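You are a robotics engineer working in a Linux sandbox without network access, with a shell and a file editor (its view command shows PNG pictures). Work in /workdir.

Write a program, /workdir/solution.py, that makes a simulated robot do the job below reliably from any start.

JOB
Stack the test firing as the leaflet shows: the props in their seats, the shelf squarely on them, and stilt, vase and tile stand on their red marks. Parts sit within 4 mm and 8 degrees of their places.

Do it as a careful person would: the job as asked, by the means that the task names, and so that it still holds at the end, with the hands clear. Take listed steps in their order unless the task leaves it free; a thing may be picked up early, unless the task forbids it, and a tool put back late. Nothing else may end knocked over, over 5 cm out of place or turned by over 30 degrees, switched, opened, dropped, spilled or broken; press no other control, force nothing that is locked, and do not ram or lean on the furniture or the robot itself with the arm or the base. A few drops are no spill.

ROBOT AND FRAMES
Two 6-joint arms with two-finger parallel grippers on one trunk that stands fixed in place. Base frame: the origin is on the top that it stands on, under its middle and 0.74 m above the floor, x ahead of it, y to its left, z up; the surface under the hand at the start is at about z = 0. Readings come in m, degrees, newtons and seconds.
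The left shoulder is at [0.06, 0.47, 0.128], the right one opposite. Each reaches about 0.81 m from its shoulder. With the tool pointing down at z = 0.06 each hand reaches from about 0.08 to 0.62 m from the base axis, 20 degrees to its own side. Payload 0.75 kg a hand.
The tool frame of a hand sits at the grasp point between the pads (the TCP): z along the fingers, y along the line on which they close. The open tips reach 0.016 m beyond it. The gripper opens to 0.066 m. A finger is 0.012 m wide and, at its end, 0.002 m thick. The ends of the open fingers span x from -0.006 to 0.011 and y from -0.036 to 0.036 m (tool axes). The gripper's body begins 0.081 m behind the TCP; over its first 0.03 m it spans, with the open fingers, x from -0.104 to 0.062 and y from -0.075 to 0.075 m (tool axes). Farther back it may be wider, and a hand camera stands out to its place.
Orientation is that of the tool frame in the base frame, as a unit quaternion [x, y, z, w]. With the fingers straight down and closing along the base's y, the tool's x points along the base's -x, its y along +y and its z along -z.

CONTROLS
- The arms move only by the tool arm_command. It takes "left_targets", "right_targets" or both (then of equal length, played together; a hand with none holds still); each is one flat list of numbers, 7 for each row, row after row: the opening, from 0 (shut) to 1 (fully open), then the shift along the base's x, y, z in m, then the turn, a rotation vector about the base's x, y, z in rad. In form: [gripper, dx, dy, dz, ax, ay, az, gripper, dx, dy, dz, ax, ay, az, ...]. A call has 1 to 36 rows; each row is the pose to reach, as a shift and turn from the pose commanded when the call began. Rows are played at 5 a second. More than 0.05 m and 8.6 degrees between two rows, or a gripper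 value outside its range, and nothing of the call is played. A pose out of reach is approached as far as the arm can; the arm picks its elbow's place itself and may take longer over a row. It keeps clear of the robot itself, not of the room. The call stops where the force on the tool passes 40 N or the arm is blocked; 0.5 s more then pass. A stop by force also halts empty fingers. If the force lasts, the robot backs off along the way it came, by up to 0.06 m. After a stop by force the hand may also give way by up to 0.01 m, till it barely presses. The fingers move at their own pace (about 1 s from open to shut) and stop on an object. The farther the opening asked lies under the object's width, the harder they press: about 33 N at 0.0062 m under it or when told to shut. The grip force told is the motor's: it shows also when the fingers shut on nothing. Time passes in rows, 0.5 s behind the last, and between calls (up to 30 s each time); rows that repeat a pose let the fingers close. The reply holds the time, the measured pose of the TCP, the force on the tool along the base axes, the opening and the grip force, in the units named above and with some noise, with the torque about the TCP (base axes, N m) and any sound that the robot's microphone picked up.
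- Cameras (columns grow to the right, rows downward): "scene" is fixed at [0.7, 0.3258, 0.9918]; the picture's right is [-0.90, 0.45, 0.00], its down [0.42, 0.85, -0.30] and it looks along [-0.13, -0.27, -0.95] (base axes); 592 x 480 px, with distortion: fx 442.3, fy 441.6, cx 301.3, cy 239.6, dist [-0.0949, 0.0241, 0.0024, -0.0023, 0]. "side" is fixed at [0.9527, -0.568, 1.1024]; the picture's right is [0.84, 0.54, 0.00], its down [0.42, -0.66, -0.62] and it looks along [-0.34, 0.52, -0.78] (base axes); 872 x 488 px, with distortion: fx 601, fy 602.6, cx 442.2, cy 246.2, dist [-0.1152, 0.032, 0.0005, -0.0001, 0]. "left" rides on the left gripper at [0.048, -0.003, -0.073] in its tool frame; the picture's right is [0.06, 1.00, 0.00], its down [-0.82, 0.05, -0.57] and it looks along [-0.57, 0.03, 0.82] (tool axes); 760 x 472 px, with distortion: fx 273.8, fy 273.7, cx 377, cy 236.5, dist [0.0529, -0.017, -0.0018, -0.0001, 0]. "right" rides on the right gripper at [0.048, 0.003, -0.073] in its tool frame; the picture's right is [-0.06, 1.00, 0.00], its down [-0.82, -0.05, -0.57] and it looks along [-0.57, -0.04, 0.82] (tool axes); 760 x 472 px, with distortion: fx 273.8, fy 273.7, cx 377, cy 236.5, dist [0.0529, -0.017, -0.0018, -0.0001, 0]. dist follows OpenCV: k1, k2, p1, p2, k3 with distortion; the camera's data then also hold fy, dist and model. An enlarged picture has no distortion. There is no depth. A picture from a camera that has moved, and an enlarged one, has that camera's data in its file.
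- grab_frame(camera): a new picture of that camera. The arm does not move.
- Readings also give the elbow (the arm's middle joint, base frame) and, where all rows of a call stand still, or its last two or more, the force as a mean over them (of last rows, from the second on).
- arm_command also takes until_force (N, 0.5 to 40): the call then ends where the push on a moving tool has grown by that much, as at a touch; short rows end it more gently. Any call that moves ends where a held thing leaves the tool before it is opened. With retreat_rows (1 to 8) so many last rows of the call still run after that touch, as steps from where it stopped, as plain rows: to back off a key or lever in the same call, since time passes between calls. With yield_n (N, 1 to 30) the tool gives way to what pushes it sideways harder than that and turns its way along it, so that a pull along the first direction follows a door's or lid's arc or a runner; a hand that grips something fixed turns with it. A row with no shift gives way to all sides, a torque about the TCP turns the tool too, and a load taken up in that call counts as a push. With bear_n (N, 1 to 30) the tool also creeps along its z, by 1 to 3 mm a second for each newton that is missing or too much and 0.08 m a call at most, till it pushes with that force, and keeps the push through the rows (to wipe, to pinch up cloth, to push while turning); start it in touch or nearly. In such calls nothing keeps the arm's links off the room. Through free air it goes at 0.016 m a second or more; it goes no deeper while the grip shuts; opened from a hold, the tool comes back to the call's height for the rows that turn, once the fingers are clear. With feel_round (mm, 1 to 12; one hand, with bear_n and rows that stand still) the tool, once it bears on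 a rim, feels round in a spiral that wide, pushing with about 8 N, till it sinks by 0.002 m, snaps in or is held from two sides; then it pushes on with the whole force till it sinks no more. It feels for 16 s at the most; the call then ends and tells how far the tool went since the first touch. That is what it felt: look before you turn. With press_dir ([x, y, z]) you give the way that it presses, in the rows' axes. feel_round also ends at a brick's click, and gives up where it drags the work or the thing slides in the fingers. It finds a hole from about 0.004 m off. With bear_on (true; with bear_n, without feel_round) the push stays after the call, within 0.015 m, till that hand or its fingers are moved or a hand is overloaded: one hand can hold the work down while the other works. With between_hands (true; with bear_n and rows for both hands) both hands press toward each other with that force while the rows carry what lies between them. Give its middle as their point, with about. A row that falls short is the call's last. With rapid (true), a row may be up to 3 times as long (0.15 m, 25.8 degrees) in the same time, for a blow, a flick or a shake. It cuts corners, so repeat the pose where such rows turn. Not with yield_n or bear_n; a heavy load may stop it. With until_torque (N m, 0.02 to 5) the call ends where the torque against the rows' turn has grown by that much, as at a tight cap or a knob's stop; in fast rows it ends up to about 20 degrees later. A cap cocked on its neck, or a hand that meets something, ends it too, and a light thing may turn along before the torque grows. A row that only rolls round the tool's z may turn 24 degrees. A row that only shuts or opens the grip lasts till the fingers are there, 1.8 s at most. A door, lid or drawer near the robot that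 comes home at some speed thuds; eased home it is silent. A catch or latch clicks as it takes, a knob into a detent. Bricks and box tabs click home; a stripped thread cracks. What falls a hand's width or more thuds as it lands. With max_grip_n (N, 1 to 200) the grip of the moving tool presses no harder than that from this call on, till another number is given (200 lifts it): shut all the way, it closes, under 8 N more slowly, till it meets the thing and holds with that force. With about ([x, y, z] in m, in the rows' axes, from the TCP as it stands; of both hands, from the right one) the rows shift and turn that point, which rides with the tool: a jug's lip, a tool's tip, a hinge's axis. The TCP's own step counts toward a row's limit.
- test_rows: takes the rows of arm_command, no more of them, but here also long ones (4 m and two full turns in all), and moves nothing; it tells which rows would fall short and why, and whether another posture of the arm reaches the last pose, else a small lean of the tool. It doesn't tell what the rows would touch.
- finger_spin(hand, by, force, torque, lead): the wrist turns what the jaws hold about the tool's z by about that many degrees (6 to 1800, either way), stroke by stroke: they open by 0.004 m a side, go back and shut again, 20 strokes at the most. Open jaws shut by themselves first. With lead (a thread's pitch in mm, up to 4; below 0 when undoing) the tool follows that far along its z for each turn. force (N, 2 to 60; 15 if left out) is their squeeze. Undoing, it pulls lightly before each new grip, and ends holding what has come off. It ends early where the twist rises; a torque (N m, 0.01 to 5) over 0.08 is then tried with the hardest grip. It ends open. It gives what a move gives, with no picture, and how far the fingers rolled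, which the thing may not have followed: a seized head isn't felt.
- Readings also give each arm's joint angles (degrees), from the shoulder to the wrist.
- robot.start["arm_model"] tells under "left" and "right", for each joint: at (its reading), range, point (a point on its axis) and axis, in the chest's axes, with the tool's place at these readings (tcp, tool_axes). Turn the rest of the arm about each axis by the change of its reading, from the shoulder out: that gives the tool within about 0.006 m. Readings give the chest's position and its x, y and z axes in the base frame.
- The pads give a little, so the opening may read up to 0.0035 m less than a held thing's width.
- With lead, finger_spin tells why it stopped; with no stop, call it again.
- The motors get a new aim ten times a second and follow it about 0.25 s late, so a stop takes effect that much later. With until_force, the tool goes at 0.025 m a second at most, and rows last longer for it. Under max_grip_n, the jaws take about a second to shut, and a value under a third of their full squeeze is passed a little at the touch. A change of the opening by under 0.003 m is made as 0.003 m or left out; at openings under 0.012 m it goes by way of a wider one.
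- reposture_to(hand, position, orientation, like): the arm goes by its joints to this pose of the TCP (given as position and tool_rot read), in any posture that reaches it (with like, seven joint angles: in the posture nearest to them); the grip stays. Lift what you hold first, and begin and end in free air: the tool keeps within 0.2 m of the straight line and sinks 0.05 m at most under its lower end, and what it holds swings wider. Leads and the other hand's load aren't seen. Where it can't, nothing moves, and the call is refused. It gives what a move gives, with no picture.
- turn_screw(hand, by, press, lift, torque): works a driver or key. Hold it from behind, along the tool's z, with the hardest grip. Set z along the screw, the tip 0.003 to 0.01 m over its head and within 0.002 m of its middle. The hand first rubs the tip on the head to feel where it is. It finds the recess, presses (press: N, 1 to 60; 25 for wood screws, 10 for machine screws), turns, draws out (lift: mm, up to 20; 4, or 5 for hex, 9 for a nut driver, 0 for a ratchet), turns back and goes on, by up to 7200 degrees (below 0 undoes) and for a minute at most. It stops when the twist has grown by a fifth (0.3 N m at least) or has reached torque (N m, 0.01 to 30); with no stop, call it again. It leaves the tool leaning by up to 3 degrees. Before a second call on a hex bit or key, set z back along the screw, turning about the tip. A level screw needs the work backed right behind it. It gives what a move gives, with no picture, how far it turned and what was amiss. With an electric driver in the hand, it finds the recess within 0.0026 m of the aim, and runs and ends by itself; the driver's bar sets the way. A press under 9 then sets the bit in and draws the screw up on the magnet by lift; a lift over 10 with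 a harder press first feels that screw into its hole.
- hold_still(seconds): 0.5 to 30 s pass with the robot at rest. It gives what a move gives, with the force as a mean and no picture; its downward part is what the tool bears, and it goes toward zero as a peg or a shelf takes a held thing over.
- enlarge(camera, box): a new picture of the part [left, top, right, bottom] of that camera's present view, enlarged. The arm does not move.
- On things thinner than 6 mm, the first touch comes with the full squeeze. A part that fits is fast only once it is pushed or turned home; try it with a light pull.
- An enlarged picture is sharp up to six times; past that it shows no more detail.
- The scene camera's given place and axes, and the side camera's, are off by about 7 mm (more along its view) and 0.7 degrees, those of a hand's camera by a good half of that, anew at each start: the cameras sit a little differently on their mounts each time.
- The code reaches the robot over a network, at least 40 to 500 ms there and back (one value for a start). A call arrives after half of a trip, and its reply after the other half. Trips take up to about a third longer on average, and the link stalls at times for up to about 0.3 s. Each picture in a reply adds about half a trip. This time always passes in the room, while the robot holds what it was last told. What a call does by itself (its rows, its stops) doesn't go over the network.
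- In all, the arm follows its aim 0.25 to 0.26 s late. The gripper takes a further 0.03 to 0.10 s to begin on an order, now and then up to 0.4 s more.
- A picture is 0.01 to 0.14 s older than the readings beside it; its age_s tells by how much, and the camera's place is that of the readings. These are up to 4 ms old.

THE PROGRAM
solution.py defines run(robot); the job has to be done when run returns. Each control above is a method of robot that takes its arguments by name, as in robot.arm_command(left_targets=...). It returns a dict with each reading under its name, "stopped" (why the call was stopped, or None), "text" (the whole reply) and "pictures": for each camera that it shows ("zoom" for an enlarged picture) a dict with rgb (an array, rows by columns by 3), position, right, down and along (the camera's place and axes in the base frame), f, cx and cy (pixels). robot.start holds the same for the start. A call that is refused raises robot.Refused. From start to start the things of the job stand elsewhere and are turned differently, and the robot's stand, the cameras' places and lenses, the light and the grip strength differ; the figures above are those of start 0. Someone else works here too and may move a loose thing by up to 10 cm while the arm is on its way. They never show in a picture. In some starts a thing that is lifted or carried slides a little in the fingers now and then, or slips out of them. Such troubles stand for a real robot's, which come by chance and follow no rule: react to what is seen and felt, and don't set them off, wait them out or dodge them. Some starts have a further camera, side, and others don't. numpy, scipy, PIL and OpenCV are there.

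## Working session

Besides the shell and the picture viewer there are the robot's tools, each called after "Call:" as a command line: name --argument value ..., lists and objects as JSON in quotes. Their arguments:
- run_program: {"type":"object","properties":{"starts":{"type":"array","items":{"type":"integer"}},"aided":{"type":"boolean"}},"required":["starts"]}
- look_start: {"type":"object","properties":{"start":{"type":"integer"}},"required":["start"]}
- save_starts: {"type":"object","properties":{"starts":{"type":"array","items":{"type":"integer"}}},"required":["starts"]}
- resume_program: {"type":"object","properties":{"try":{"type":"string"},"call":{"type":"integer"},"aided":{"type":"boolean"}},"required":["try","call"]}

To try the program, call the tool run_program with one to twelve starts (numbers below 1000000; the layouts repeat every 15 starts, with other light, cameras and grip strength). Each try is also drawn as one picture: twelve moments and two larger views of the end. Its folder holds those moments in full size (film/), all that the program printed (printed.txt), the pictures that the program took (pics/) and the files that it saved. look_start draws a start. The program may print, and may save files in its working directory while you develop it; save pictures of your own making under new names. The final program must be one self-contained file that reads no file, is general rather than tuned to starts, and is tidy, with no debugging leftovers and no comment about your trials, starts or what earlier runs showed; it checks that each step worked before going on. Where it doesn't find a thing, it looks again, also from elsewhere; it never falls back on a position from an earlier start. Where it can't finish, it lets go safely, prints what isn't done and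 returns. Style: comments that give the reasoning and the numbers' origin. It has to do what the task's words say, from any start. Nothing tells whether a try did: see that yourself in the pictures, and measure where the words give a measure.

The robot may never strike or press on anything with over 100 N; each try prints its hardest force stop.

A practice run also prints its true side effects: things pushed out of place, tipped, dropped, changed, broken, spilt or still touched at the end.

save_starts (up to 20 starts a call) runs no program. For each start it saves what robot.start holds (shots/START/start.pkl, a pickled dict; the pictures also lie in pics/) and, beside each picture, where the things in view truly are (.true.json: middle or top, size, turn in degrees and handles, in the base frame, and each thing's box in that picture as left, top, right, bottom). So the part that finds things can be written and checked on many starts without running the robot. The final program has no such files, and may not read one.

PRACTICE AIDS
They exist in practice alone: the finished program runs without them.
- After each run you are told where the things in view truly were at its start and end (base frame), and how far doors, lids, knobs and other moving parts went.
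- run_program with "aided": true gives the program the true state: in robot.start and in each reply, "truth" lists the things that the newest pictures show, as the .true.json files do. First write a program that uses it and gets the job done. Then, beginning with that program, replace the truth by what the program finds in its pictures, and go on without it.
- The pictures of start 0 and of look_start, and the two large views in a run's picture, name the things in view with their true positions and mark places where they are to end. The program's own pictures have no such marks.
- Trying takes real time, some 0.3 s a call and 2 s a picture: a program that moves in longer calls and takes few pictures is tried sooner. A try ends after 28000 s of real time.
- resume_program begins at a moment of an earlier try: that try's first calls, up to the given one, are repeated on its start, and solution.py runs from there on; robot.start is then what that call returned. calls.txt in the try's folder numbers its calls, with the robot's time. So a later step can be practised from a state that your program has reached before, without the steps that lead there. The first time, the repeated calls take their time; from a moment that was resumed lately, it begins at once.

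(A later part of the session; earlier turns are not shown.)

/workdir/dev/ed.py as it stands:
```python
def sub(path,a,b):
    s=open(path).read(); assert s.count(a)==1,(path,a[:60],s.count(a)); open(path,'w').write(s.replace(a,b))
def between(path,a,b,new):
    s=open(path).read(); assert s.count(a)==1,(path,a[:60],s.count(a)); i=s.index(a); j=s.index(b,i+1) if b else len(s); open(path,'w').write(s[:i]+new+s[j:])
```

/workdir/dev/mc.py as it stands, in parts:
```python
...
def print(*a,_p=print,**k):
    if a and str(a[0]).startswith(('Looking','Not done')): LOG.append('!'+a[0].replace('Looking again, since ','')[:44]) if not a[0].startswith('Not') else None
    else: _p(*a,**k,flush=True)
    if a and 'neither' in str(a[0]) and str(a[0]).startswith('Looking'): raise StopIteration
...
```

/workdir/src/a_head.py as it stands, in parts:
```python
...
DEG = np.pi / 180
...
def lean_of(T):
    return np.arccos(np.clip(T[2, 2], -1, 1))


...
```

```bash
cd /workdir; cat src/a_head.py src/b_shapes.py src/g_scene.py
```

```text
"""Stack the test firing as its leaflet shows.

The leaflet's order is: stilt on the slab's red ring, bowl on the stilt, three
props in their seats, shelf on the props, vase on the shelf's red ring, stand on
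its red oblong, and the two tiles in the stand.

The arms are soft and their readings are off by degrees, while seats and slots
leave about a millimetre. So every move is steered by the hand's own camera,
which sees fingers, part and target in one picture.
"""
import collections
import contextlib
import functools
import itertools
import operator

import cv2
import numpy as np
from scipy.linalg import block_diag
from scipy.spatial.transform import Rotation

MM = 1e-3
DEG = np.pi / 180
UP = np.array([0.0, 0.0, 1.0])


class Trouble(Exception):
    """A step did not go as planned, and the robot has to look again."""


# ---------------------------------------------------------------------------
# Poses are 4 x 4 matrices, in metres. A step is a shift and a rotation vector.
# ---------------------------------------------------------------------------
def pose(p=(0, 0, 0), R=None):
    T = np.eye(4)
    T[:3, 3] = p
    if R is not None:
        T[:3, :3] = R
    return T


def inv(T):
    return pose(-T[:3, :3].T @ T[:3, 3], T[:3, :3].T)


def apply(T, points):
    return np.asarray(points) @ T[:3, :3].T + T[:3, 3]


def turn(rotvec):
    return Rotation.from_rotvec(rotvec).as_matrix()


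def rot_y(a):
    c, s = np.cos(a), np.sin(a)
    return np.array([[c, 0, s], [0, 1, 0], [-s, 0, c]])


def rot_z(a):
    c, s = np.cos(a), np.sin(a)
    return np.array([[c, -s, 0], [s, c, 0], [0, 0, 1]])


def nudged(T, step):
    """T shifted by step[:3] and turned about its own origin by step[3:]."""
    return pose(T[:3, 3] + step[:3], turn(step[3:]) @ T[:3, :3])


def step_between(A, B):
    """The step that nudges A onto B."""
    spin = Rotation.from_matrix(B[:3, :3] @ A[:3, :3].T).as_rotvec()
    return np.r_[B[:3, 3] - A[:3, 3], spin]


def shifted(T, shift):
    return pose(T[:3, 3] + shift, T[:3, :3])


def spun(T, angle):
    """T turned about the vertical through its origin."""
    return pose(T[:3, 3], rot_z(angle) @ T[:3, :3])


def yaw_of(T):
    return np.arctan2(T[1, 0] - T[0, 1], T[0, 0] + T[1, 1])


def lean_of(T):
    return np.arccos(np.clip(T[2, 2], -1, 1))


def wrap(a, period=2 * np.pi):
    return (a + period / 2) % period - period / 2


def norm(v):
    return np.linalg.norm(v, axis=-1)


def doubt(across, up, lean, yaw):
    """The covariance of a step, from standard deviations in mm and degrees."""
    return np.diag([across * MM] * 2 + [up * MM] + [lean * DEG] * 2 + [yaw * DEG]) ** 2


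# ---------------------------------------------------------------------------
# Shapes. Sizes are in mm, measured in enlarged pictures of the parts. Each
# shape has its origin in the middle of its foot.
# ---------------------------------------------------------------------------
# Typical RGB of each surface. Only its change across an edge and its tint against
# the rest of the picture are used, so the light and a colour cast matter little.
PAINTS = dict(
    table=(205, 170, 120), board=(108, 83, 61), wood=(190, 155, 100),
    slab=(222, 205, 162), slab_side=(165, 148, 115), band=(55, 48, 42),
    seat=(175, 155, 118), red=(135, 58, 36), wash=(228, 218, 200),
    clay=(205, 168, 116), clay_side=(174, 133, 85), hole=(60, 42, 28),
    stilt=(222, 210, 188), stilt_side=(175, 160, 135), pink=(198, 122, 119),
    pink_inside=(108, 49, 52), yellow=(210, 170, 62), brick=(165, 83, 44),
    slot=(60, 22, 13), green=(112, 152, 94), blue=(95, 112, 152),
    paper=(205, 198, 185), black=(25, 22, 20), room=(140, 130, 115))
PAINT_NAMES = list(PAINTS)
MARK_WIDTH = 1.6 * MM


def circle(r, x=0, y=0, n=32):
    a = np.arange(n) * 2 * np.pi / n
    return np.c_[x + r * np.cos(a), y + r * np.sin(a)]


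def oblong(half_x, half_y, x=0, y=0, cut=0):
    """An anticlockwise outline, with its corners cut off if asked."""
    if cut:
        half = [(half_x, half_y - cut), (half_x - cut, half_y),
                (cut - half_x, half_y), (-half_x, half_y - cut)]
    else:
        half = [(half_x, half_y), (-half_x, half_y)]
    return np.r_[np.array(half), -np.array(half)] + (x, y)


def at_height(outline, z):
    return np.c_[outline, np.full(len(outline), z)]


class Shape:
    """Painted triangles and red lines to see it by, and solids to keep clear of.

    `period` is the turn about the vertical after which it looks the same; a
    round shape has 0.
    """

    def __init__(self, period=360):
        self.period = period * DEG
        self.points, self.faces, self.paints, self.lifts = [], [], [], []
        self.marks, self.solids = np.zeros((0, 2, 3)), np.zeros((0, 7))

    def _add(self, points, faces, paints, lift=0.0):
        self.faces += list(np.add(faces, len(self.points)))
        self.points += list(points * MM)
        self.paints += [PAINT_NAMES.index(paint) for paint in paints]
        self.lifts += [lift] * len(faces)
        return self

    def loft(self, rings, paints):
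        """A body through (outline, z) rings. Paints run from the foot to the top,
        and a body that closes on itself has no top."""
        n = len(rings[0][0])
        fan = np.array([(0, i, i + 1) for i in range(1, n - 1)])
        band = np.array([face for i in range(n) for j in [(i + 1) % n]
                         for face in ((i, j, j + n), (i, j + n, i + n))])
        parts = [(band + k * n, paints[k]) for k in range(len(rings) - 1)]
        if len(paints) == len(rings):
            parts += [(fan[:, ::-1], paints[0]), (fan + (len(rings) - 1) * n, paints[-1])]
        return self._add(np.vstack([at_height(*ring) for ring in rings]),
                         np.vstack([faces for faces, _ in parts]),
                         [paint for faces, paint in parts for _ in faces])

    def lathe(self, profile, paints, x=0, y=0, n=32):
        return self.loft([(circle(r, x, y, n), z) for r, z in profile], paints)

    def block(self, half_x, half_y, low, high, side, top, x=0, y=0):
        outline = oblong(half_x, half_y, x, y)
        self.solid(low, high, half_x, half_y, x=x, y=y)
        return self.loft([(outline, low), (outline, high)], [side, top])

    def opening(self, outline, z, paint):
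        """A recess, drawn as a dark patch that shows through the top face."""
        fan = [(0, i, i + 1) for i in range(1, len(outline) - 1)]
        return self._add(at_height(outline, z), fan, [paint] * len(fan), lift=4.5 * MM)

    def mark(self, outline, z):
        line = at_height(outline, z) * MM
        self.marks = np.r_[self.marks, np.stack([line, np.roll(line, -1, 0)], 1)]
        return self

    def solid(self, low, high, half_x=0, half_y=0, r=0, x=0, y=0):
        """An upright box grown sideways by r; without the box, a cylinder."""
        row = np.array([[x, y, (low + high) / 2, half_x, half_y, (high - low) / 2, r]])
        self.solids = np.r_[self.solids, row * MM]
        return self

    def done(self):
        self.points, self.faces = np.array(self.points), np.array(self.faces)
        self.paints, self.lifts = np.array(self.paints), np.array(self.lifts)
        a, b, c = self.points[self.faces].transpose(1, 0, 2)
        self.normals = np.cross(b - a, c - a)
        sides = {}
        for k, face in enumerate(self.faces.tolist()):
            for i, j in zip(face, face[1:] + face[:1]):
                sides.setdefault((min(i, j), max(i, j)), []).append(k)
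        self.edges = np.array(list(sides))
        self.sides = np.array([(s[0], s[-1]) for s in sides.values()])
        self.low, self.high = self.points.min(0), self.points.max(0)
        self.middle = (self.low + self.high) / 2
        self.radius = norm(self.points - self.middle).max()
        return self

    def skin(self):
        """Points some 7 mm apart all over the surface, the corners among them."""
        points = [self.points]
        for corners in self.points[self.faces]:
            n = int(norm(corners - np.roll(corners, 1, 0)).max() / (5 * MM)) + 1
            i, j = np.triu_indices(n + 1)
            points.append(np.c_[i, j - i, n - j] / n @ corners)
        points = np.vstack(points)
        return points[np.unique(np.round(points / (7 * MM)), axis=0, return_index=True)[1]]


def board_shape():
    shape = Shape().block(138.8, 338.9, 0, 12, "table", "board")
    shape.block(12.8, 49.5, 12, 25.7, "wood", "wood", x=-85, y=-180)  # the tiles' rack
    for y in (180, 290):  # the shelf's rests
        shape.block(47.5, 6, 12, 42, "wood", "wood", x=-62.5, y=y)
    return shape.done()


def slab_shape():
    outline = oblong(80.2, 100.1, cut=15)
    shape = Shape().loft([(outline, z) for z in (0, 5, 17.7, 30)],
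                         ["slab_side", "band", "slab_side", "slab"])
    for x, y, _ in SEATS:
        shape.opening(circle(13.5, x, y), 30, "seat")
    return shape.mark(circle(24, *STILT_MARK[:2], n=48), 30).solid(0, 30, 62, 82, 18).done()


def shelf_shape():
    outline = oblong(62, 82)
    shape = Shape().loft([(outline, 0), (outline, 10)], ["clay", "wash"]).solid(0, 10, 13, 12)
    for side in (-1, 1):
        shape.opening(oblong(12.9, 12.9, 0, 25 * side, cut=1.5), 10, "hole")
        shape.solid(0, 10, 24.5, 82, x=37.5 * side).solid(0, 10, 13, 22, y=60 * side)
    shape.mark(circle(21, *VASE_MARK[:2], n=48), 10)
    return shape.mark(oblong(15, 40, *STAND_MARK[:2]), 10).done()


def stilt_shape():
    shape = Shape(120).lathe([(21, 0), (21, 9.3), (12, 9.3), (12, 0), (21, 0)],
                             ["stilt_side", "stilt", "stilt_side", "stilt_side"])
    for x, y in -circle(16, n=3):
        shape.lathe([(3.3, 9.3), (1.4, 14)], ["stilt_side", "stilt"], x, y, n=12)
    return shape.solid(0, 9.3, r=21.3).solid(9.3, 14, r=18).done()


def stand_shape():
    shape = Shape(180).block(12.9, 37, 0, 18, "brick", "brick")
    for x, y, _ in SLOTS.values():
        shape.opening(oblong(3.95, 13.4, x, y), 17.3, "slot")
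    return shape.done()


def tile_shape(glaze):
    outline = oblong(3.5, 13)
    shape = Shape(180).loft([(outline, z) for z in (0, 20.7, 50)], ["clay_side", glaze, glaze])
    return shape.solid(0, 50, 3.5, 13).done()


def finger_shape(side):
    """In tool axes, from the inner edge of the tip. The wedge has a bulge at its root."""
    sections = [(-81, -24, 19, 8, 27), (-58, -24, 26, 7.3, 27), (-44, -23, 25.5, 6, 27),
                (-39, -21.7, 18.8, 5.4, 26.5), (16, -1.8, 8.2, -0.1, 1.55)]
    rings = [(oblong((x1 - x0) / 2, (y1 - y0) / 2, (x1 + x0) / 2, side * (y1 + y0) / 2), z)
             for z, x0, x1, y0, y1 in sections]
    return Shape().loft(rings, ["black"] * 5).done()


# Where each part's foot belongs on the thing that bears it, as the leaflet shows.
STILT_MARK, BOWL_REST = (18, 0, 30), (0, 0, 14)
SEATS = [(-47, 0, 26), (42, -62, 26), (42, 62, 26)]
SHELF_REST = (0, 0, 90)
VASE_MARK, STAND_MARK = (-37, 0, 10), (40, 0, 10)
SLOTS = {"blue tile": (0, -18, 5), "green tile": (0, 18, 5)}
# The height of each top that a part may stand on, and the places on the board.
TOPS = {"board": 12, "slab": 30, "shelf": 10, "table": 0}
SLAB_PLACE = np.array([-20, 0, 12])
RACK_SLOTS, SHELF_STORE = [(-85, -210, 17), (-85, -150, 17)], (-55, 235, 42)
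# A tile that falls back askew has one corner on its slot's floor, and leans on the rim.
JAMS = [pose((0, 0, 3.5 * MM), turn((lean * DEG, 0, 0))) for lean in (-16, 16)]
# Shifts from its store that leave the shelf well borne by both rests.
SHELF_PLAY = list(itertools.product((0, -20, -40, 20), (0, -16, 16), [0]))

SHAPES = {
    "table": Shape().block(365, 700, -20, 0, "table", "table", x=265).done(),
    "board": board_shape(),
    "slab": slab_shape(),
    "shelf": shelf_shape(),
    "stilt": stilt_shape(),
    "stand": stand_shape(),
    "blue tile": tile_shape("blue"),
    "green tile": tile_shape("green"),
    "prop": Shape(0).lathe([(11.4, 0), (12.5, 1.1), (12.5, 62.9), (11.4, 64)],
                           ["clay_side"] * 2 + ["clay"] * 2)
                    .opening(circle(5, n=20), 64, "hole").solid(0, 64, r=12.8).done(),
    "bowl": Shape(0).lathe([(22.9, 0), (26, 4.2), (28.1, 13.7), (28.3, 25), (28.5, 36),
                            (25, 36), (25, 13), (18, 4)], ["pink"] * 5 + ["pink_inside"] * 3)
                    .solid(0, 36, r=28.5).done(),
    "vase": Shape(0).lathe([(17.6, 0), (23.9, 8.3), (26.3, 21.6), (23.4, 37.6), (12.2, 54.6),
                            (11, 62.9), (14, 70)], ["yellow"] * 7)
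                    .opening(circle(9, n=20), 70, "hole")
                    .solid(0, 38, r=26.3).solid(38, 48, r=22).solid(48, 70, r=15).done(),
    # The leaflet's sheet, in axes along its slant, from the middle of its foot edge.
    "leaflet": Shape().block(151.5, 210, -2, 0, "paper", "paper", x=-151.5).done(),
}
FINGERS = {side: finger_shape(side) for side in (-1, 1)}
LEAFLET_SLANT = rot_y(61 * DEG)
# The lean of the tall parts once they have fallen over. The vase lies on its shoulder.
FALLEN = {"prop": 90, "vase": 100, "blue tile": 90, "green tile": 90}


def lying(name):
    """The pose of a part that lies with its middle over the origin."""
    shape, R = SHAPES[name], rot_y(FALLEN[name] * DEG)
    return pose((*-(R @ shape.middle)[:2], -(shape.points @ R[2]).min()), R)


class Thing:
    """A shape at a pose. Its doubt holds it near that pose in a fit; None fixes it."""

    def __init__(self, name, T, doubt=None, shape=None, rides=False):
        self.name, self.T, self.doubt, self.rides = name, T, doubt, rides
        self.shape = shape or SHAPES[name]
        # Of the last look: its edge points in view, and the share of them that matched.
        self.points, self.share = 0, 0.0

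    @property
    def in_sight(self):
        return self.points >= 20 and self.share >= 0.45

    @property
    def gone(self):
        return self.points >= 30 and self.share < 0.25

    @property
    def upright(self):
        return lean_of(self.T) < 3 * DEG

    @property
    def fallen(self):
        return lean_of(self.T) > 45 * DEG

    @property
    def p(self):
        return self.T[:3, 3]

    @property
    def middle(self):
        return apply(self.T, self.shape.middle)

    def moved_to(self, T):
        return Thing(self.name, T, self.doubt, self.shape, self.rides)

    def distances(self, points):
        """How far each point lies outside the solids (below 0 inside)."""
        solids = self.shape.solids[:, None]
        beyond = np.abs(apply(inv(self.T), points) - solids[..., :3]) - solids[..., 3:6]
        x, y, z = beyond.transpose(2, 0, 1)
        aside = box_distance(x, y) - solids[..., 6]
        return box_distance(aside, z).min(0)


def box_distance(a, b):
    """The distance from a corner, given how far a point lies beyond its two sides."""
    return np.hypot(np.maximum(a, 0), np.maximum(b, 0)) + np.minimum(np.maximum(a, b), 0)


def clearance(points, radii, things, enough=30 * MM):
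    """The least gap between some balls and the things, up to `enough`."""
< truncated lines 386-400 >
...e task tells
FOUND, ROUGHLY_FOUND = doubt(8, 0.05, 0.05, 12), doubt(30, 0.05, 0.05, 8)
FOUND_LYING = doubt(8, 1, 6, 12)
# Enlarged views are this wide: one for finding parts, one for setting them.
WIDE_VIEW, CLOSE_VIEW = 0.42, 0.25


def at(bearer, place):
    return bearer.T @ pose(np.array(place) * MM)


def shows(view, point):
    point = apply(inv(view.camera), point)
    return point[2] > 0 and view.picture.holds(view.picture.pixels(point), 4)


def cells(top, size):
    """Poses on a top, in a grid of about that size."""
    lines = [np.linspace(low, high, 2 * int(np.ceil((high - low) / size)) + 1)[1::2]
             for low, high in zip(top.shape.low[:2], top.shape.high[:2])]
    return [top.T @ pose((x, y, TOPS[top.name] * MM)) for x, y in itertools.product(*lines)]


def candidates(name, poses, ground, view_of, size, blur):
    """Where a shape's outline shows within a cell's size of the poses, the likeliest first."""
    found = []
    for T in poses:
        guess = Thing(name, T)
        view = view_of(guess.middle)
        if view:
            scale = view.picture.f[0] / norm(guess.middle - view.camera[:3, 3])
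            shrink = int(np.clip(blur * scale, 1, 4))
            edges = Edges(view, view.camera, [ground, guess], [guess], 3 * shrink)
            found += [(score, slid(view.picture, view.camera, guess, shift)) for score, shift
                      in edges.best_shifts(view.camera, 0.72 * size * scale, shrink, 2)]
    distinct = []
    for _, T in sorted(found, key=lambda pair: -pair[0])[:80]:
        if all(norm(T[:3, 3] - other[:3, 3]) > 6 * MM for other in distinct):
            distinct.append(T)
    return distinct


class Bench:
    def __init__(self, robot):
        self.robot, self.things = robot, [Thing("table", pose())]
        self.camera, self.whole, self.zooms = None, None, []
        self.dropped = set()  # the names of parts that have slipped out of a hand

    def named(self, *names):
        return [thing for thing in self.things if thing.name in names]

    def besides(self, thing):
        return [other for other in self.things if other is not thing]

    @property
    def watched(self):
        """The things whose shapes and places are known well enough to steer by."""
        return self.named("board", "slab", *PARTS)

    @property
    def missing(self):
        present = collections.Counter(thing.name for thing in self.things)
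        return list((collections.Counter(PARTS) - present).elements())

    def covered(self, thing):
        """Whether a standing part has another one right over it."""
        above = thing.middle + np.outer(np.arange(5, 80, 5) * MM, UP)
        others = [other for other in self.besides(thing) if not other.rides]
        return thing.name in PARTS and not thing.rides and clearance(above, 0, others, 0) < 0

    def sites(self, name, *bearers):
        """Where a part may sit on or in something, rather than stand on a top."""
        places = {"prop": [("slab", seat) for seat in SEATS],
                  "bowl": [("stilt", BOWL_REST)],
                  "shelf": [("board", SHELF_STORE), ("slab", SHELF_REST)]}.get(name, [])
        if name in SLOTS:
            places = [("board", slot) for slot in RACK_SLOTS]
            places += [("stand", slot) for slot in SLOTS.values()]
        return [at(thing, place) for bearer, place in places for thing in self.named(bearer)
                if bearer in bearers or not bearers]

    def depth_at(self, T, part):
        """How deep a part at a pose is sunk into what bears it."""
        line = T[:3, 3] + np.outer(np.arange(0.5, 20) * MM, UP)
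        return MM * sum(clearance(point[None], 0, self.besides(part)) < 0 for point in line)

    def spots_for(self, part, *tops):
        """Where a part can be put down for a while; tiles and shelf have their own places."""
        spots = []
        if part.name in ("shelf", *SLOTS):
            others = [other for other in self.named("leaflet", *PARTS) if other is not part]
            shifts = SHELF_PLAY if part.name == "shelf" else [(0, 0, 0)]
            spots = [T for site in self.sites(part.name, "board") for shift in shifts
                     for T in [site @ pose(np.array(shift) * MM)]
                     if clearance(apply(T, part.shape.skin), 0, others) > 3 * MM]
            if not part.fallen:
                return spots
        reach = norm(part.shape.points[:, :2]).max()
        return spots + free_spots(reach, self.named(*tops), self.besides(part))

    # -- Views --------------------------------------------------------------
    def whole_view(self, point):
        view = View(self.whole, self.camera, FIXED)
        return view if shows(view, point) else None

    def box_round(self, point, width):
        point, size = apply(inv(self.camera), point), self.whole.size
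        box = np.minimum(size / size[0] * width * self.whole.f[0] / point[2], size).astype(int)
        corner = np.clip(self.whole.pixels(point) - box / 2, 0, size - box).astype(int)
        return np.r_[corner, corner + box]

    def enlarged(self, box, cov):
        reply = self.robot.enlarge(camera="scene", box=box.tolist())
        return View(Picture(reply["pictures"]["zoom"]), self.camera, cov)

    def wide_view(self, point):
        """An enlarged view with the point well inside; one of this survey, if it will do."""
        if not self.whole_view(point):
            return None
        box = self.box_round(point, WIDE_VIEW)
        for other, view in self.zooms:
            if (np.abs(other - box)[:2] < 0.3 * (box[2:] - box[:2])).all():
                return view
        self.zooms.append((box, self.enlarged(box, FIXED)))
        return self.zooms[-1][1]

    def close_view(self, point):
        return self.enlarged(self.box_round(point, CLOSE_VIEW), doubt(0.5, 0.01, 0.001, 0.001))

    # -- Finding ------------------------------------------------------------
    def survey(self):
        """Check each thing at its place, and search for those that are not there."""
        self.whole = Picture(self.robot.grab_frame(camera="scene")["pictures"]["scene"])
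        self.zooms = []
        if not self.named("slab"):
            self.find_kiln()
        self.find_leaflet()
        # A part that fell may now hide another, so it is sought before the rest are checked.
        for name in self.missing:
            self.search(name, self.wide_view)
        for part in self.confirm():
            if not self.admit(self.best_of(part.name, [part.T], self.wide_view), CLEAR_MATCH):
                self.search(part.name, self.wide_view)

    def confirm(self):
        """Fit the parts that show at their places; take the others off the list."""
        parts = [part for part in self.named(*PARTS) if not (part.rides or self.covered(part))]
        stack = at(self.named("slab")[0], (0, 0, 70))[:3, 3]
        stacked = [part for part in parts if norm(part.p - stack) < 0.1]
        close = stacked and self.close_view(stack)
        views = {part: close if part in stacked else self.wide_view(part.middle) for part in parts}
        fits = {id(view): Fit([view], self.things, self.things[1:3] + parts, NEAR)
                for view in {id(view): view for view in views.values() if view}.values()}
        lost = []
        for part, view in views.items():
            twin = view and fits[id(view)].seen[part]
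            if twin and twin.in_sight:
                part.T = twin.T
            elif not twin or twin.points >= 20:
                lost.append(part)
        self.things = [thing for thing in self.things if thing not in lost]
        return lost

    def find_kiln(self):
        """Find the slab by its outline, and the board under it. Their known sizes
        then tell the camera's true height and slant."""
        self.camera, table = self.whole.told, self.things[0]
        view = View(self.whole, self.camera, FIXED)
        dark = Thing("board", pose(), shape=Shape().block(999, 999, 0, 12, "board", "board").done())
        poses = [spun(shifted(T, SLAB_PLACE[2] * MM * UP), yaw * DEG)
                 for T in cells(table, 0.25) for yaw in range(0, 180, 10)]
        found, fits = candidates("slab", poses, dark, self.whole_view, 0.25, 8 * MM), []
        for T, yaw in itertools.product(found[:3], (0, np.pi)):
            slab = Thing("slab", spun(T, yaw), FOUND)
            slab = Fit([view], [dark, slab], [slab], FAR[2:]).seen[slab]
            board = Thing("board", at(slab, -SLAB_PLACE), FOUND)
            fits.append(Fit([view._replace(cov=SCENE_DOUBT)], [table, board, slab],
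                            [board, slab], FAR[2:]))
        fit = max(fits, key=lambda fit: fit.share, default=None)
        if not fit or fit.share < CLEAR_MATCH:
            raise Trouble("the board with the slab is not in sight")
        self.camera, (_, board, slab) = fit.camera, fit.seen.values()
        views = [self.wide_view(at(board, (0, y, 12))[:3, 3]) for y in (0, -220, 220)]
        fit = Fit([view for view in views if view], [table, board, slab], [board, slab], NEAR)
        self.things += [Thing(thing.name, fit.seen[thing].T) for thing in (board, slab)]

    def find_leaflet(self):
        """The leaflet is only in the arms' way. It faces the board, within 60 degrees."""
        def best_of(poses):
            return self.best_of("leaflet", poses, self.whole_view, ROUGHLY_FOUND)

        table, board = self.things[:2]
        before = self.named("leaflet")
        self.things = [thing for thing in self.things if thing not in before]
        leaflet = best_of([thing.T for thing in before])
        if leaflet.share < SURE_MATCH:
            poses = [spun(T, yaw * DEG) @ pose(R=LEAFLET_SLANT) for T in cells(table, 0.12)
                     if board.distances(T[None, :3, 3]) > 0 for yaw in range(-60, 61, 6)]
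            found = candidates("leaflet", poses, table, self.whole_view, 0.12, 10 * MM)
            leaflet = best_of(found[:5] + [thing.T for thing in before])
        self.things += [Thing("leaflet", leaflet.T)] if leaflet.share >= CLEAR_MATCH else before

    def unease(self, part):
        """What is taken off a part's match where it is sunk into a top, or would fall."""
        if any(norm(part.p - T[:3, 3]) < 6 * MM for T in self.sites(part.name)):
            return 0
        skin = apply(part.T, part.shape.skin)
        sunk = max(-clearance(skin, 0, self.named(*TOPS)) - 1 * MM, 0)
        touch = np.min([thing.distances(skin) for thing in self.things], 0) < 4 * MM
        borne = ((skin[touch] - part.middle)[:, :2] @ circle(1, n=8).T > -3 * MM).any(0).all()
        return sunk / (15 * MM) + 0.2 * (not (part.upright or borne))

    def best_of(self, name, poses, view_of, spread=None):
        """The thing, fitted from the one of the poses that ends in the best match."""
        def vacant(thing):
            return clearance(thing.middle[None], 0, self.named(*PARTS)) > 0

        best = Thing(name, pose())
        if name == "shelf":  # only its marks tell its ends apart
            poses = [T @ pose(R=rot_z(yaw)) for T in poses for yaw in (0, np.pi)]
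        for guess in (Thing(name, T, spread) for T in poses):
            if spread is None:
                guess.doubt = FOUND if guess.upright else FOUND_LYING
            view = vacant(guess) and view_of(guess.middle)
            if view and best.share < PLAIN_MATCH:
                twin = Fit([view], self.things + [guess], [guess], FAR[1:]).seen[guess]
                if name in PARTS and twin.share > best.share:
                    twin.share -= self.unease(twin)
                    twin.share *= vacant(twin) and has_its_colour(view, self.things, twin)
                if twin.in_sight and twin.share > best.share:
                    best = twin
        return best

    def admit(self, part, least):
        if part.share >= least:
            self.things.append(Thing(part.name, part.T, STANDING if part.upright else LYING))
        return part.share >= least

    def guesses(self, name, view_of):
        """Batches of poses for a part: its sites; then on each top square, askew or fallen."""
        def rests_on(top, T):
            foot = np.r_[Thing(name, T).middle[:2], at(top, (0, 0, TOPS[top.name]))[2, 3]]
            return (top.distances([foot - MM * UP]) < 0
                    and clearance((foot + MM * UP)[None], 0, self.named(*TOPS)) > 0)

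        turns = [pose(R=rot_z(yaw * DEG)) for yaw in range(0, 360, 15)]
        yield self.sites(name)
        if name in SLOTS:
            yield [T @ jam for T in self.sites(name) for jam in JAMS]
        if name == "shelf":  # nothing keeps it in the middle of its rests or props
            poses = [T @ stance for T in self.sites(name) for stance in turns[:12]]
            yield candidates(name, poses, self.named("board")[0], view_of, 0.1, 3 * MM)[:4]
        stances = [turns[:1], turns[1:round(SHAPES[name].period / (15 * DEG))],
                   [T @ lying(name) for T in turns if name in FALLEN]]
        for tops in (self.named("board", "slab", "shelf"), self.named("table")):
            for batch, top in itertools.product(stances, tops):
                poses = [T @ stance for T in cells(top, 0.1) for stance in batch]
                found = candidates(name, poses, top, view_of, 0.1, 1.5 * MM)
                yield [T for T in found if rests_on(top, T)][:8]

    def search(self, name, view_of):
        best = Thing(name, pose())
        for poses in self.guesses(name, view_of):
            best = max(best, self.best_of(name, poses, view_of), key=lambda part: part.share)
            if best.share >= SURE_MATCH:
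                break
        if name in self.dropped and view_of == self.wide_view and best.share < PLAIN_MATCH:
            askew = self.best_of(name, self.tumbled(name), view_of)
            print('   plain',best.share,best.middle,'askew',askew.share,askew.middle,lean_of(askew.T)/DEG)
            best = askew if askew.share > max(best.share, SURE_MATCH) else best
        self.admit(best, FAIR_MATCH)

    def tumbled(self, name):
        """Poses at any slant, for a part that leans on something or lies across it."""
        shape, board, tops = SHAPES[name], self.named("board")[0], self.named(*TOPS)
        slants = [rot_z(yaw * DEG) @ rot_y(lean * DEG) @ rot_z(spin * DEG)
                  for yaw in range(0, 360, 15) for lean in range(0, 136, 15)
                  for spin in ((0, 90) if shape.period else (0,))]
        poses = [T @ pose(25 * MM * UP, R) @ pose(-shape.middle)
                 for T in cells(board, 0.1) for R in slants]
        for T in candidates(name, poses, board, self.wide_view, 0.1, 1.5 * MM)[:30]:
            # A picture tells only the line of sight; the part is where that lets it touch a top.
            way = apply(T, shape.middle) - self.camera[:3, 3]
            line = [shifted(T, way / norm(way) * far * MM) for far in range(-50, 50)]
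            yield next((T for T in line if clearance(apply(T, shape.skin), 0, tops) < 0), T)
```

```bash
cd /workdir; python3 - <<'E'
import sys; sys.path.insert(0,'dev')
from ed import *
sub('src/g_scene.py',"            print('   plain',best.share,best.middle,'askew',askew.share,askew.middle,lean_of(askew.T)/DEG)\n","")
E
tail -8 src/b_shapes.py; head -14 src/g_scene.py; cat src/f_plan.py
```

```text
    radii = np.broadcast_to(radii, len(points))
    for thing in things:
        near = norm(points - thing.middle) - radii < thing.shape.radius + max(enough, 0)
        if near.any():
            enough = min(enough, (thing.distances(points[near]) - radii[near]).min())
    return enough


# ---------------------------------------------------------------------------
# The bench: where everything stands, found in the scene camera's pictures.
# ---------------------------------------------------------------------------
# Tall things come first, since they may hide a bit of the low ones.
PARTS = ["vase", "prop", "prop", "prop", "shelf", "bowl",
         "green tile", "blue tile", "stand", "stilt"]
SCENE_DOUBT = doubt(7, 10, 0.7, 0.7)  # of the camera's given place, as the task tells
FOUND, ROUGHLY_FOUND = doubt(8, 0.05, 0.05, 12), doubt(30, 0.05, 0.05, 8)
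FOUND_LYING = doubt(8, 1, 6, 12)
# Enlarged views are this wide: one for finding parts, one for setting them.
WIDE_VIEW, CLOSE_VIEW = 0.42, 0.25


def at(bearer, place):
# ---------------------------------------------------------------------------
# Planning: which hand takes a part, and how, so that both ends of its trip are
# within reach and leave room for the hand.
# ---------------------------------------------------------------------------
STAND_OFF = 35 * MM  # from here on the fingers go straight in, steered by the camera
HOVER = 22 * MM  # and from this height a part goes straight down
LONGEST_SPAN = FULL_REACH - 11 * MM  # leaves the elbow some 20 degrees of bend
AMPLE_GAPS = np.array([8, 14]) * MM  # for the fingers, and for the arm that no camera sees
EASY_TRIP, HARD_TRIP = 4.0, 8.0  # costs with room and reach to spare, and with little of them
# For each part: the point between the pads (mm), the hand's headings (degrees)
# and the part's width there. Props and tiles hang from above their middles; the
# shelf is taken by the bar between its two finger holes.
GRIPS = {
    "stilt": [((0, 0, 8), range(0, 120, 15), 42)],
    "bowl": [((0, 0, 25), [0], 57)],
    "prop": [((0, 0, 44), [0], 25)],
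    "shelf": [((0, 0, 6), [0, 180], 24)],
    "vase": [((0, 0, 21), [0], 52.6)],
    "stand": [((0, y, 11), [90], 25.8) for y in (-24, -12, 0, 12, 24)],
    **dict.fromkeys(SLOTS, [((0, y, 37), [90], 7) for y in (-4, 0, 4)] + [((0, 0, 38), [0], 26)]),
}
# A tile that lies flat is nipped by its sides or its ends, the fingertips short of the top
# under it. Each nip: the point, the turn from a grip across its sides, and the width.
NIPS = [((x, 0, z), turn((roll * DEG, 0, 0)), width)
        for x in (-5, 5) for z, roll, width in ((38, 0, 26), (25, 90, 50))]
Grip = collections.namedtuple("Grip", "key T width opening cost")
Trip = collections.namedtuple("Trip", "cost thing hand grip take put")
cheapest = operator.itemgetter(0)  # plans and options begin with their cost


def grips_on(thing):
    """A steep hand sees its target from above, and a grip over the middle of a part is
    not twisted by its weight. A fallen part may lie in a tight place, so there the
    fingers open less wide, and may come from either of its ends."""
    holds = [(point, rot_z(heading * DEG), width)
             for point, headings, width in GRIPS[thing.name] for heading in headings]
    tilts, steepest, spare = range(-30, 91, 10), 0, 18
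    if thing.fallen:
        tilts, steepest, spare = range(-135, 136, 15), 75, 12
        holds += NIPS * (thing.name in SLOTS)
    for (k, (point, R, width)), tilt in itertools.product(enumerate(holds), tilts):
        R = R @ hand_axes(0, tilt * DEG)
        cost = ((abs(tilt) - steepest) / 45) ** 2 + (point[1] / 25) ** 2
        if thing.name == "prop":  # leaning back, the camera gets over it and loses its foot
            cost += np.clip(-10 - tilt, 0, 20) / 15
        yield Grip((thing.name, k, tilt), pose(np.array(point) * MM - R @ PAD, R),
                   width * MM, min((width + spare) * MM, FULL_OPENING), cost)


def alike_turns(shape):
    """The turns about the vertical that leave a shape as it was."""
    return [pose(R=rot_z(a)) for a in np.arange(0, 2 * np.pi - 1e-6, shape.period or 10 * DEG)]


def backed(tool, by):
    return tool @ pose((0, 0, -by))


def strain(hand, tools):
    """What the poses cost the arm: infinite out of its reach, high near its limits."""
    span = max(hand.span(T) for T in tools)
    if span > LONGEST_SPAN:
        return np.inf
    joints = np.array([hand.joints_for(T) for T in tools])
    spare = min((joints - JOINT_LOW).min(), (JOINT_HIGH - joints).min())
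    if spare < 0:
        return np.inf
    return max(1 - (LONGEST_SPAN - span) / (25 * MM), 0) ** 2 + max(1 - spare / (10 * DEG), 0) ** 2


def best_turn(hand, thing, at, grip, others):
    """(cost, turn) of the best way to hold a thing that stands at a pose."""
    there = thing.moved_to(at)
    options = []
    for spin in alike_turns(thing.shape):
        tool = at @ spin @ grip.T
        tools = [tool, backed(tool, STAND_OFF), shifted(tool, HOVER * UP)]
        # The fingers have to close level, which is not a given on a part that lies.
        if abs(tool[2, 1]) < np.sin(12 * DEG) and tool[2, 2] < np.sin(5 * DEG):
            options.append((strain(hand, tools) + 3 * abs(tool[2, 1]), spin, tools))
    best = (np.inf, None)
    for cost, spin, tools in sorted(options, key=cheapest):
        if cost >= best[0]:
            break
        joints = [hand.joints_for(T) for T in tools]
        gaps = np.min([hand.gaps(q, grip.opening, others) for q in joints], 0)
        if min(*gaps, *hand.gaps(joints[0], grip.opening, [there])) > 1 * MM:
            sight = np.linspace((tools[0] @ hand.mount)[:3, 3], at[:3, 3] + 12 * MM * UP, 12)
            hidden = clearance(sight[:-3], 0, others, 8 * MM) < 8 * MM
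            cost += 3 * (np.maximum(1 - gaps / AMPLE_GAPS, 0) ** 2).sum() + 2 * hidden
            best = min(best, (cost, spin), key=cheapest)
    return best


def best_trip(hands, thing, start, goal, others):
    """The cheapest way for one hand to carry a thing from start to goal, if any."""
    best = Trip(np.inf, *[None] * 5)
    for grip in sorted(grips_on(thing.moved_to(start)), key=lambda grip: grip.cost):
        for hand in hands:
            cost, spins = grip.cost + 0.5 * hand.failures[grip.key] ** 2, []
            for at in (goal, start):
                if cost < best.cost:
                    more, spin = best_turn(hand, thing, at, grip, others)
                    cost += more
                    spins.append(spin)
            if cost < best.cost:
                best = Trip(cost, thing, hand, grip, *spins[::-1])
    return best


def free_spots(reach, tops, others):
    """Poses on the tops that leave room round a thing of some reach, and miss the seats."""
    foot = at_height(circle(reach + 15 * MM, n=12), 4 * MM)
    spots = []
    for top in tops:
        half = top.shape.high[:2] - reach - 10 * MM
        for xy in itertools.product(*(np.arange(-h, h, 15 * MM) for h in half)):
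            T = top.T @ pose((*xy, TOPS[top.name] * MM))
            to_seat = norm(np.array(SEATS)[:, :2] * MM - xy).min() if top.name == "slab" else np.inf
            if (to_seat > reach + 20 * MM and clearance(apply(T, foot), 0, others) > 0
                    and clearance(apply(T, [(0, 0, reach + 21 * MM)]), reach, others) > 20 * MM):
                spots.append(T)
    return spots


def best_relay(hands, thing, spots, goal, others):
    """(cost, first trip, spot) for putting a thing down, and taking it on to a goal, if any.

    Spots between the arms come first, as both can reach them; then those near the thing.
    """
    def farthest(spot):
        return max(norm(spot[:2, 3] - hand.shoulder[:2]) for hand in hands)

    best = (np.inf, None, None)
    if not best_trip(hands, thing, thing.T, thing.T, others).hand:
        return best
    for order in (farthest, lambda spot: norm(spot[:3, 3] - thing.p)):
        for spot in sorted(spots, key=order)[:24:1 + 2 * (len(spots) > 8)]:
            first = best_trip(hands, thing, thing.T, spot, others)
            cost = first.cost
            if cost < best[0] and goal is not None:
                cost += best_trip(hands, thing, spot, goal, others).cost
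            best = min(best, (cost, first, spot), key=cheapest)
        if best[0] < EASY_TRIP:
            break
    return best


def lookout(hand, point, things):
    """A posture with room all round that looks at a point, the picture's width along y."""
    x, y, _ = point - hand.shoulder
    for back, tilt in itertools.product((0.22, 0.26, 0.3), (20, 30, 10, 40, 0, -10)):
        lean = turn(np.array([y, -x, 0]) / np.hypot(x, y) * tilt * DEG)
        tool = backed(pose(point, lean @ hand_axes(0, 0)), back)
        q = hand.joints_for(tool)
        if strain(hand, [tool]) == 0 and hand.gaps(q, FULL_OPENING, things).min() > 29 * MM:
            return q
    return None
```

```bash
cd /workdir; cat src/h_job.py
```

```text
# ---------------------------------------------------------------------------
# Carrying a part from one place to another.
# ---------------------------------------------------------------------------
LET_GO = doubt(2, 1.5, 2.5, 2.5)  # how far a part may move as the fingers open
LEVEL = np.array([1, 1, 0, 1, 1, 1])  # leaves the height out of a step
SHALLOW = 6 * MM  # a recess less deep than this is within the doubt of a seen height
RIM_ASIDE = 7 * MM  # well beyond the 2 mm from which a prop's bevel leads it in
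# If a part misses its recess though it looks well aimed, the aim itself is a little off.
ASIDES = np.r_[np.zeros((3, 2)), circle(1.2, n=4)[[1, 3, 0, 2]], circle(2.2, n=4)[[1, 3, 0, 2]]] * MM


def rested(thing, goal):
    """The thing's pose at the goal's height and lean, turned as near to it as looks the same."""
    period = thing.shape.period
    off = wrap(yaw_of(thing.T @ inv(goal)), period) if period else 0
    return pose((*thing.p[:2], goal[2, 3]), rot_z(off) @ goal[:3, :3])


class Carry:
    """One part's trip in one hand. Goals are functions, as they move with what is seen.

    A wary carry is given up as soon as any other part is missed at its place.
    """

    def __init__(self, trip, wary):
        self.trip, self.wary = trip, wary
        self.hand, self.thing, self.grip = trip.hand, trip.thing, trip.grip
        self.bench, self.start = self.hand.bench, trip.thing.T

    def run(self, goal, proper=None):
        """Carry the part to its goal, or failing that, back to where it was."""
        def as_held(place):
            return place and (lambda: place() @ self.trip.put @ inv(self.trip.take))

        try:
            self.take()
            self.put(as_held(goal), as_held(proper))
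        except Trouble:
            self.hand.failures[self.grip.key] += 1
            self.give_back()
            raise

    @property
    def gripping(self):
        # The pads give, and a round part that has slid is held short of its widest.
        return 0.75 * self.grip.width - 1.5 * MM < self.hand.width < self.grip.width + 3 * MM

    def check_grip(self):
        if not self.gripping:
            raise Trouble(f"the {self.thing.name} is not between the fingers")

    def check_others(self):
        for other in self.bench.named(*PARTS):
            if self.wary and other.gone and not (other.rides or self.bench.covered(other)):
                raise Trouble(f"the {other.name} is not where it was")

    # -- Taking -------------------------------------------------------------
    def take(self):
        hand, thing, grip = self.hand, self.thing, self.grip

        def target(back):
            return backed(thing.T @ self.trip.take @ grip.T, back)

        def look():
            hand.look(thing)
            if not thing.in_sight:
                raise Trouble(f"the {thing.name} is not where it was")
            self.check_others()

        hand.set_fingers(grip.opening)
        near = hand.joints_for(target(STAND_OFF))
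        if hand.safe_lift(near) > 15 * MM:
            hand.travel(hand.raised(near, hand.safe_lift(near)))
            hand.look()
            self.check_others()
        hand.travel(hand.joints_for(target(STAND_OFF)))
        look()
        if strain(hand, [target(0), shifted(target(0), HOVER * UP)]) == np.inf:
            raise Trouble(f"the {thing.name} is farther off than the {hand.name} arm reckoned")
        hand.close_in(target(STAND_OFF), 3 * MM)
        way_back = hand.tool
        try:
            hand.close_in(target(12 * MM), 2 * MM)
            look()
            hand.close_in(target(0), 1.2 * MM)
            hand.set_fingers(0)
            self.check_grip()
            # The fingers have centred it. It still rests on its top, which fixes its pose best.
            across = hand.tool[:3, 1] * (1, 1, 0)
            thing.T = shifted(thing.T, across * (across @ (hand.tool - target(0))[:3, 3]))
            look()
        except Trouble:
            hand.set_fingers(grip.opening)
            hand.slide(way_back)
            raise
        self.start = thing.T
        hand.hold(thing)
        hand.slide(shifted(hand.tool, HOVER * UP))
        self.check_grip()

    # -- Putting ------------------------------------------------------------
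    def over(self, goal, height):
        """The tool's pose that holds the part at a height over a goal."""
        return shifted(goal(), height * UP) @ inv(self.hand.grasp)

    def miss(self, goal):
        """Look, and tell how far the held part is from a goal."""
        self.check_grip()
        self.hand.look(from_above=True)
        self.check_others()
        return step_between(goal(), self.thing.T)

    def lower(self, goal, aim, enough, aside=(0, 0)):
        """Go down toward a height. Press on while the part is too high and still yields."""
        hand, heights = self.hand, []
        hand.slide(shifted(self.over(goal, aim), (*aside, 0)), 4 * MM, free=False)
        for count in range(3):
            heights.append((hand.tool @ hand.grasp)[2, 3] - goal()[2, 3])
            if heights[-1] < enough or count == 2 and heights[-2] - heights[-1] < 0.5 * MM:
                return
            hand.press(2.5 * MM)

    def line_up(self, goal, depth):
        """Hover well aimed. Each try ends with a way down, so the joints' friction is alike."""
        for _ in range(6):
            self.hand.slide(self.over(goal, depth + 7 * MM))
            if size_of(self.miss(goal) * LEVEL) < 1.5 * MM:
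                return
            self.hand.slide(self.over(goal, depth + 15 * MM))
        raise Trouble(f"the {self.thing.name} cannot be lined up with its place")

    def touch_down(self, goal, depth):
        """Lower the part again and again, till it is seen to be at its place or in its recess.

        A prop that is let go on the rim of its seat falls over, and its height is
        seen too roughly to tell. So it first touches the rim on purpose, and counts
        as seated only when both it and the hand have come clearly lower than there.
        """
        hand, lead, shallow = self.hand, np.zeros(2), 0 < depth < SHALLOW
        aim = -2.5 * MM if depth < SHALLOW else depth - 4 * MM

        def touch(enough, aside):
            self.lower(goal, aim, enough, aside)
            return self.miss(goal), np.array([hand.tool[2, 3], self.thing.p[2]])

        for count, aside in enumerate(ASIDES * (depth > 0)):
            if shallow and count % 4 == 0:
                _, on_rim = touch(np.inf, RIM_ASIDE * hand.tool[:2, 1])
                hand.slide(self.over(goal, depth + 15 * MM))
            self.line_up(goal, depth)
            miss, heights = touch(max(aim, 0) + 1 * MM, aside + lead)
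            if shallow:
                done = miss[2] < 0.6 * depth < (on_rim - heights).min()
            elif depth:
                done = miss[2] < depth - 3 * MM
            else:
                done = miss[2] < 3 * MM and size_of(miss * LEVEL) < (1.3 + 0.3 * count) * MM
            if done:
                return
            lead -= np.clip(0.5 * (miss[:2] - aside), -1 * MM, 1 * MM)
            hand.slide(self.over(goal, depth + 15 * MM))
        raise Trouble(f"the {self.thing.name} does not go to its place")

    def put(self, goal, proper=None):
        """Set the part at a goal. A bearer that gives way is led back to the `proper` one."""
        hand, depth = self.hand, self.bench.depth_at(goal(), self.thing)
        hand.travel(hand.joints_for(self.over(goal, max(HOVER, depth + 15 * MM))))
        self.miss(goal)
        self.touch_down(goal, depth)
        for _ in range(4 * int(depth >= SHALLOW)):
            # A tile hangs just over its slot's floor, so that it cannot press the stand fast.
            self.lower(proper or goal, 2 * MM, 4.5 * MM)
            self.miss(goal)
            if not proper or norm(step_between(goal(), proper())[:2]) < 1.4 * MM:
                break
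        self.let_go(goal())

    def let_go(self, goal):
        hand, thing = self.hand, self.thing
        hand.set_fingers(self.grip.opening)
        hand.hold(None)
        thing.T, thing.doubt = rested(thing, goal), LET_GO
        try:
            hand.slide(backed(hand.tool, STAND_OFF))
            hand.look(thing)
        finally:
            thing.T = rested(thing, goal)
            thing.doubt = STANDING if thing.upright else LYING

    def give_back(self):
        """Free the hand: put the part back, or at least set it down. One that fell is sought anew."""
        hand, self.wary = self.hand, False
        for _ in range(2):
            with contextlib.suppress(Trouble):
                if hand.held and self.gripping:
                    hand.slide(shifted(hand.tool, HOVER * UP))
                    self.put(lambda: self.start)
        if hand.held:
            with contextlib.suppress(Trouble):
                if hand.width > 2 * MM:
                    hand.sink_till_touch()
            hand.hold(None)
            self.bench.things.remove(self.thing)
            self.bench.dropped.add(self.thing.name)
            hand.set_fingers(self.grip.opening)
            hand.slide(backed(hand.tool, STAND_OFF))


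# ---------------------------------------------------------------------------
# The job.
# ---------------------------------------------------------------------------
Step = collections.namedtuple("Step", "name bearer place")
# The seat that lies across the bowl from the props is filled first, while the
# other two still leave room for the hand; the same goes for the farther slot.
STEPS = [Step("stilt", "slab", STILT_MARK),
         Step("bowl", "stilt", BOWL_REST),
         *[Step("prop", "slab", SEATS[k]) for k in (2, 0, 1)],
         Step("shelf", "slab", SHELF_REST),
         Step("vase", "shelf", VASE_MARK),
         Step("stand", "shelf", STAND_MARK),
         *[Step(name, "stand", SLOTS[name]) for name in ("green tile", "blue tile")]]
# The task allows 4 mm and 8 degrees; the pictures may err by a quarter of that.
ALLOWED, AIMED_AT = (4 * MM, 8 * DEG), (2.8 * MM, 6 * DEG)
RELAY_COST = 1.0  # of putting a part down on its way, on top of the two trips
EASY_REACH = 0.55  # from the shoulder, at which a hand can lean all ways
MOST_TRIES = 10  # at any one step
# Points on the board to look at (mm; y toward the hand's own side).
FIRST_SIGHTS = [(-10, 40), (10, 170), (40, 100)]
MORE_SIGHTS = [(-70, 250), (70, 250), (70, 60), (-70, 60)]


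class Job:
    def __init__(self, robot):
        self.bench = Bench(robot)
        self.hands = [Hand(robot, name, self.bench) for name in ("left", "right")]
        self.unprepared, self.tries = list(self.hands), collections.Counter()

    def run(self):
        """Look at everything, do the first step that is not done, and so on."""
        step = None
        while self.tries[step] < MOST_TRIES:
            try:
                step = None
                self.take_stock()
                step = next(iter(self.steps_left()), None)
                if not step:
                    return
                self.do(step)
            except Trouble as trouble:
                print(f"Looking again, since {trouble}.")
            self.tries[step] += 1
        with contextlib.suppress(Trouble):
            self.take_stock()
        for step in self.steps_left():
            print(f"Not done: the {step.name} on the {step.bearer}.")

    # -- What is done -------------------------------------------------------
    def goal(self, step):
        return at(self.bench.named(step.bearer)[0], step.place)

    def at_goal(self, step, tolerance=ALLOWED):
        """The part that sits at a step's goal, if there is one."""
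        for part in self.bench.named(step.name) if self.bench.named(step.bearer) else []:
            goal = self.goal(step)
            askew = abs(step_between(goal, rested(part, goal))[5])
            if part.upright and norm(part.p - goal[:3, 3]) < tolerance[0] and askew < tolerance[1]:
                return part
        return None

    def steps_left(self):
        """A step is held to the stricter limit at first, and till the next one is done."""
        return [step for step, later in itertools.zip_longest(STEPS, STEPS[1:])
                for settled in [self.tries[step] >= 4 or later and self.at_goal(later)]
                if not self.at_goal(step, ALLOWED if settled else AIMED_AT)]

    # -- Looking ------------------------------------------------------------
    def take_stock(self):
        for hand in self.hands:
            if norm(hand.q - hand.home) > 0.1:
                hand.travel(hand.home)
        self.bench.survey()
        while self.unprepared:
            hand = self.unprepared[0]
            hand.settle_aim()
            hand.find_mount()
            self.look_round(hand, FIRST_SIGHTS)
            self.unprepared.remove(hand)

    def look_round(self, hand, sights):
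        """From well above, a hand learns its errors and looks for missing parts."""
        bench = self.bench
        for x, y in sights:
            point = at(bench.named("board")[0], (x, -hand.side * y, TOPS["board"]))[:3, 3]
            q = lookout(hand, point, bench.things)
            if q is None:
                continue
            hand.travel(q)
            if hand.mount_share < CLEAR_MATCH:
                hand.find_mount()
            fit = hand.look()
            view = View(fit.views[0].picture, fit.camera, FIXED)
            for name in bench.missing:
                bench.search(name, lambda point: view if shows(view, point) else None)
        hand.travel(hand.home)

    def parts_for(self, step):
        """The parts that a step can use, sought with the hands' cameras too if need be."""
        placed = [self.at_goal(other) for other in STEPS if other != step]
        for hand in [None, *self.hands]:
            if hand:
                self.look_round(hand, MORE_SIGHTS)
            parts = [part for part in self.bench.named(step.name) if part not in placed]
            if parts:
                return parts
        raise Trouble(f"the {step.name} is nowhere in sight")

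    # -- Doing --------------------------------------------------------------
    def do(self, step):
        """Make one trip toward a step: clear the way, bring the part nearer, or put it in place."""
        bench, goal = self.bench, self.goal(step)
        cost, part, trip, spot = self.best_plan(step, goal)
        below = [self.at_goal(earlier) for earlier in STEPS[:STEPS.index(step)]]
        loose = [other for other in bench.named(*PARTS) if other not in below]
        first = first_to_move(part, [part.T, goal], loose)
        if first is part and cost > HARD_TRIP:
            first = self.crowding(part, goal, loose)
        if first is not part:
            cost, trip, spot = self.put_by(first, self.spots_aside(first, [part.T, goal]))
        if first.fallen and cost > HARD_TRIP:
            cost, trip, spot = min((cost, trip, spot), self.pick_up(first), key=cheapest)
        if cost == np.inf:
            raise Trouble(f"neither hand can move the {first.name} as needed")

        def proper():
            stand = at(bench.named("shelf")[0], STAND_MARK)
            return pose(apply(stand, np.array(step.place) * MM), self.goal(step)[:3, :3])

        carry = Carry(trip, wary=not self.tries[step])
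        if spot is not None:
            carry.run(lambda: spot)
        else:
            carry.run(lambda: self.goal(step), proper if step.name in SLOTS else None)

    def best_plan(self, step, goal):
        """(cost, part, trip, spot) of the easiest way to a goal; with no spot, it is one trip."""
        bench, hands, parts = self.bench, self.hands, self.parts_for(step)
        trip = min((best_trip(hands, part, part.T, goal, bench.besides(part)) for part in parts),
                   key=cheapest)
        cost, part, spot = trip.cost, trip.thing, None
        # A prop's seat leaves the least room for error, so there a hard trip is avoided sooner.
        hard = RELAY_COST if step.name == "prop" else HARD_TRIP
        for near in sorted(parts, key=lambda part: (part.fallen, norm(part.p - goal[:3, 3]))):
            if cost > hard:
                spots, hard = bench.spots_for(near, "board", "slab"), HARD_TRIP
                relay = best_relay(hands, near, spots, goal, bench.besides(near))
                if not part or relay[0] + RELAY_COST < cost:
                    (cost, trip, spot), part = relay, near
        return cost, part, trip, spot

    def put_by(self, part, spots):
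        return best_relay(self.hands, part, spots, None, self.bench.besides(part))

    def pick_up(self, part):
        """(cost, trip, spot) to stand a fallen part up. Failing that, it is laid where this
        is easiest: well within an arm's reach, with its top toward that arm's side."""
        plan = self.put_by(part, self.bench.spots_for(part, "board", "slab"))
        if plan[0] < np.inf:
            return plan
        spots = free_spots(part.shape.radius, self.bench.named("board"), self.bench.besides(part))
        return self.put_by(part, [spun(T, -hand.side * 90 * DEG) @ lying(part.name)
                                  for T in spots for hand in self.hands
                                  if norm(T[:2, 3] - hand.shoulder[:2]) < EASY_REACH])

    def crowding(self, part, goal, loose):
        """The loose neighbour that leaves the hand too little room; if none does, the part."""
        def cost(T, *without):
            others = [other for other in self.bench.besides(part) if other not in without]
            return best_trip(self.hands, part, T, T, others).cost

        for T in (part.T, goal):
            now, skin = cost(T), apply(T, part.shape.skin)
            gaps = {other: clearance(skin, 0, [other], 80 * MM) for other in loose}
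            for other in sorted(gaps, key=gaps.get) if now > EASY_TRIP else []:
                if (other is not part and gaps[other] < 80 * MM
                        and self.spots_aside(other, [part.T, goal])
                        and cost(T, other) + 2 * RELAY_COST < now):
                    return other
        return part

    def spots_aside(self, part, poses):
        """The spots that take a part farthest from some poses; a hand's width is enough."""
        def away(T):
            return min(part.shape.radius + 0.08, *(norm((T - other)[:2, 3]) for other in poses))

        spots = self.bench.spots_for(part, "board")
        least = max([away(part.T) + 5 * MM] + [away(T) - 10 * MM for T in spots])
        return [T for T in spots if away(T) >= least]


def first_to_move(part, poses, loose):
    """The part itself, or the topmost loose one that keeps it from leaving or taking the poses."""
    room = np.vstack([apply(shifted(T, lift * UP), part.shape.skin)
                      for T in poses for lift in (3 * MM, HOVER)])
    for other in sorted(loose, key=lambda other: -other.middle[2]):
        if other is not part and clearance(room, 0, [other]) < 0:
            higher = [thing for thing in loose if thing.middle[2] > other.middle[2]]
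            return first_to_move(other, [other.T], higher)
    return part


def run(robot):
    Job(robot).run()
```

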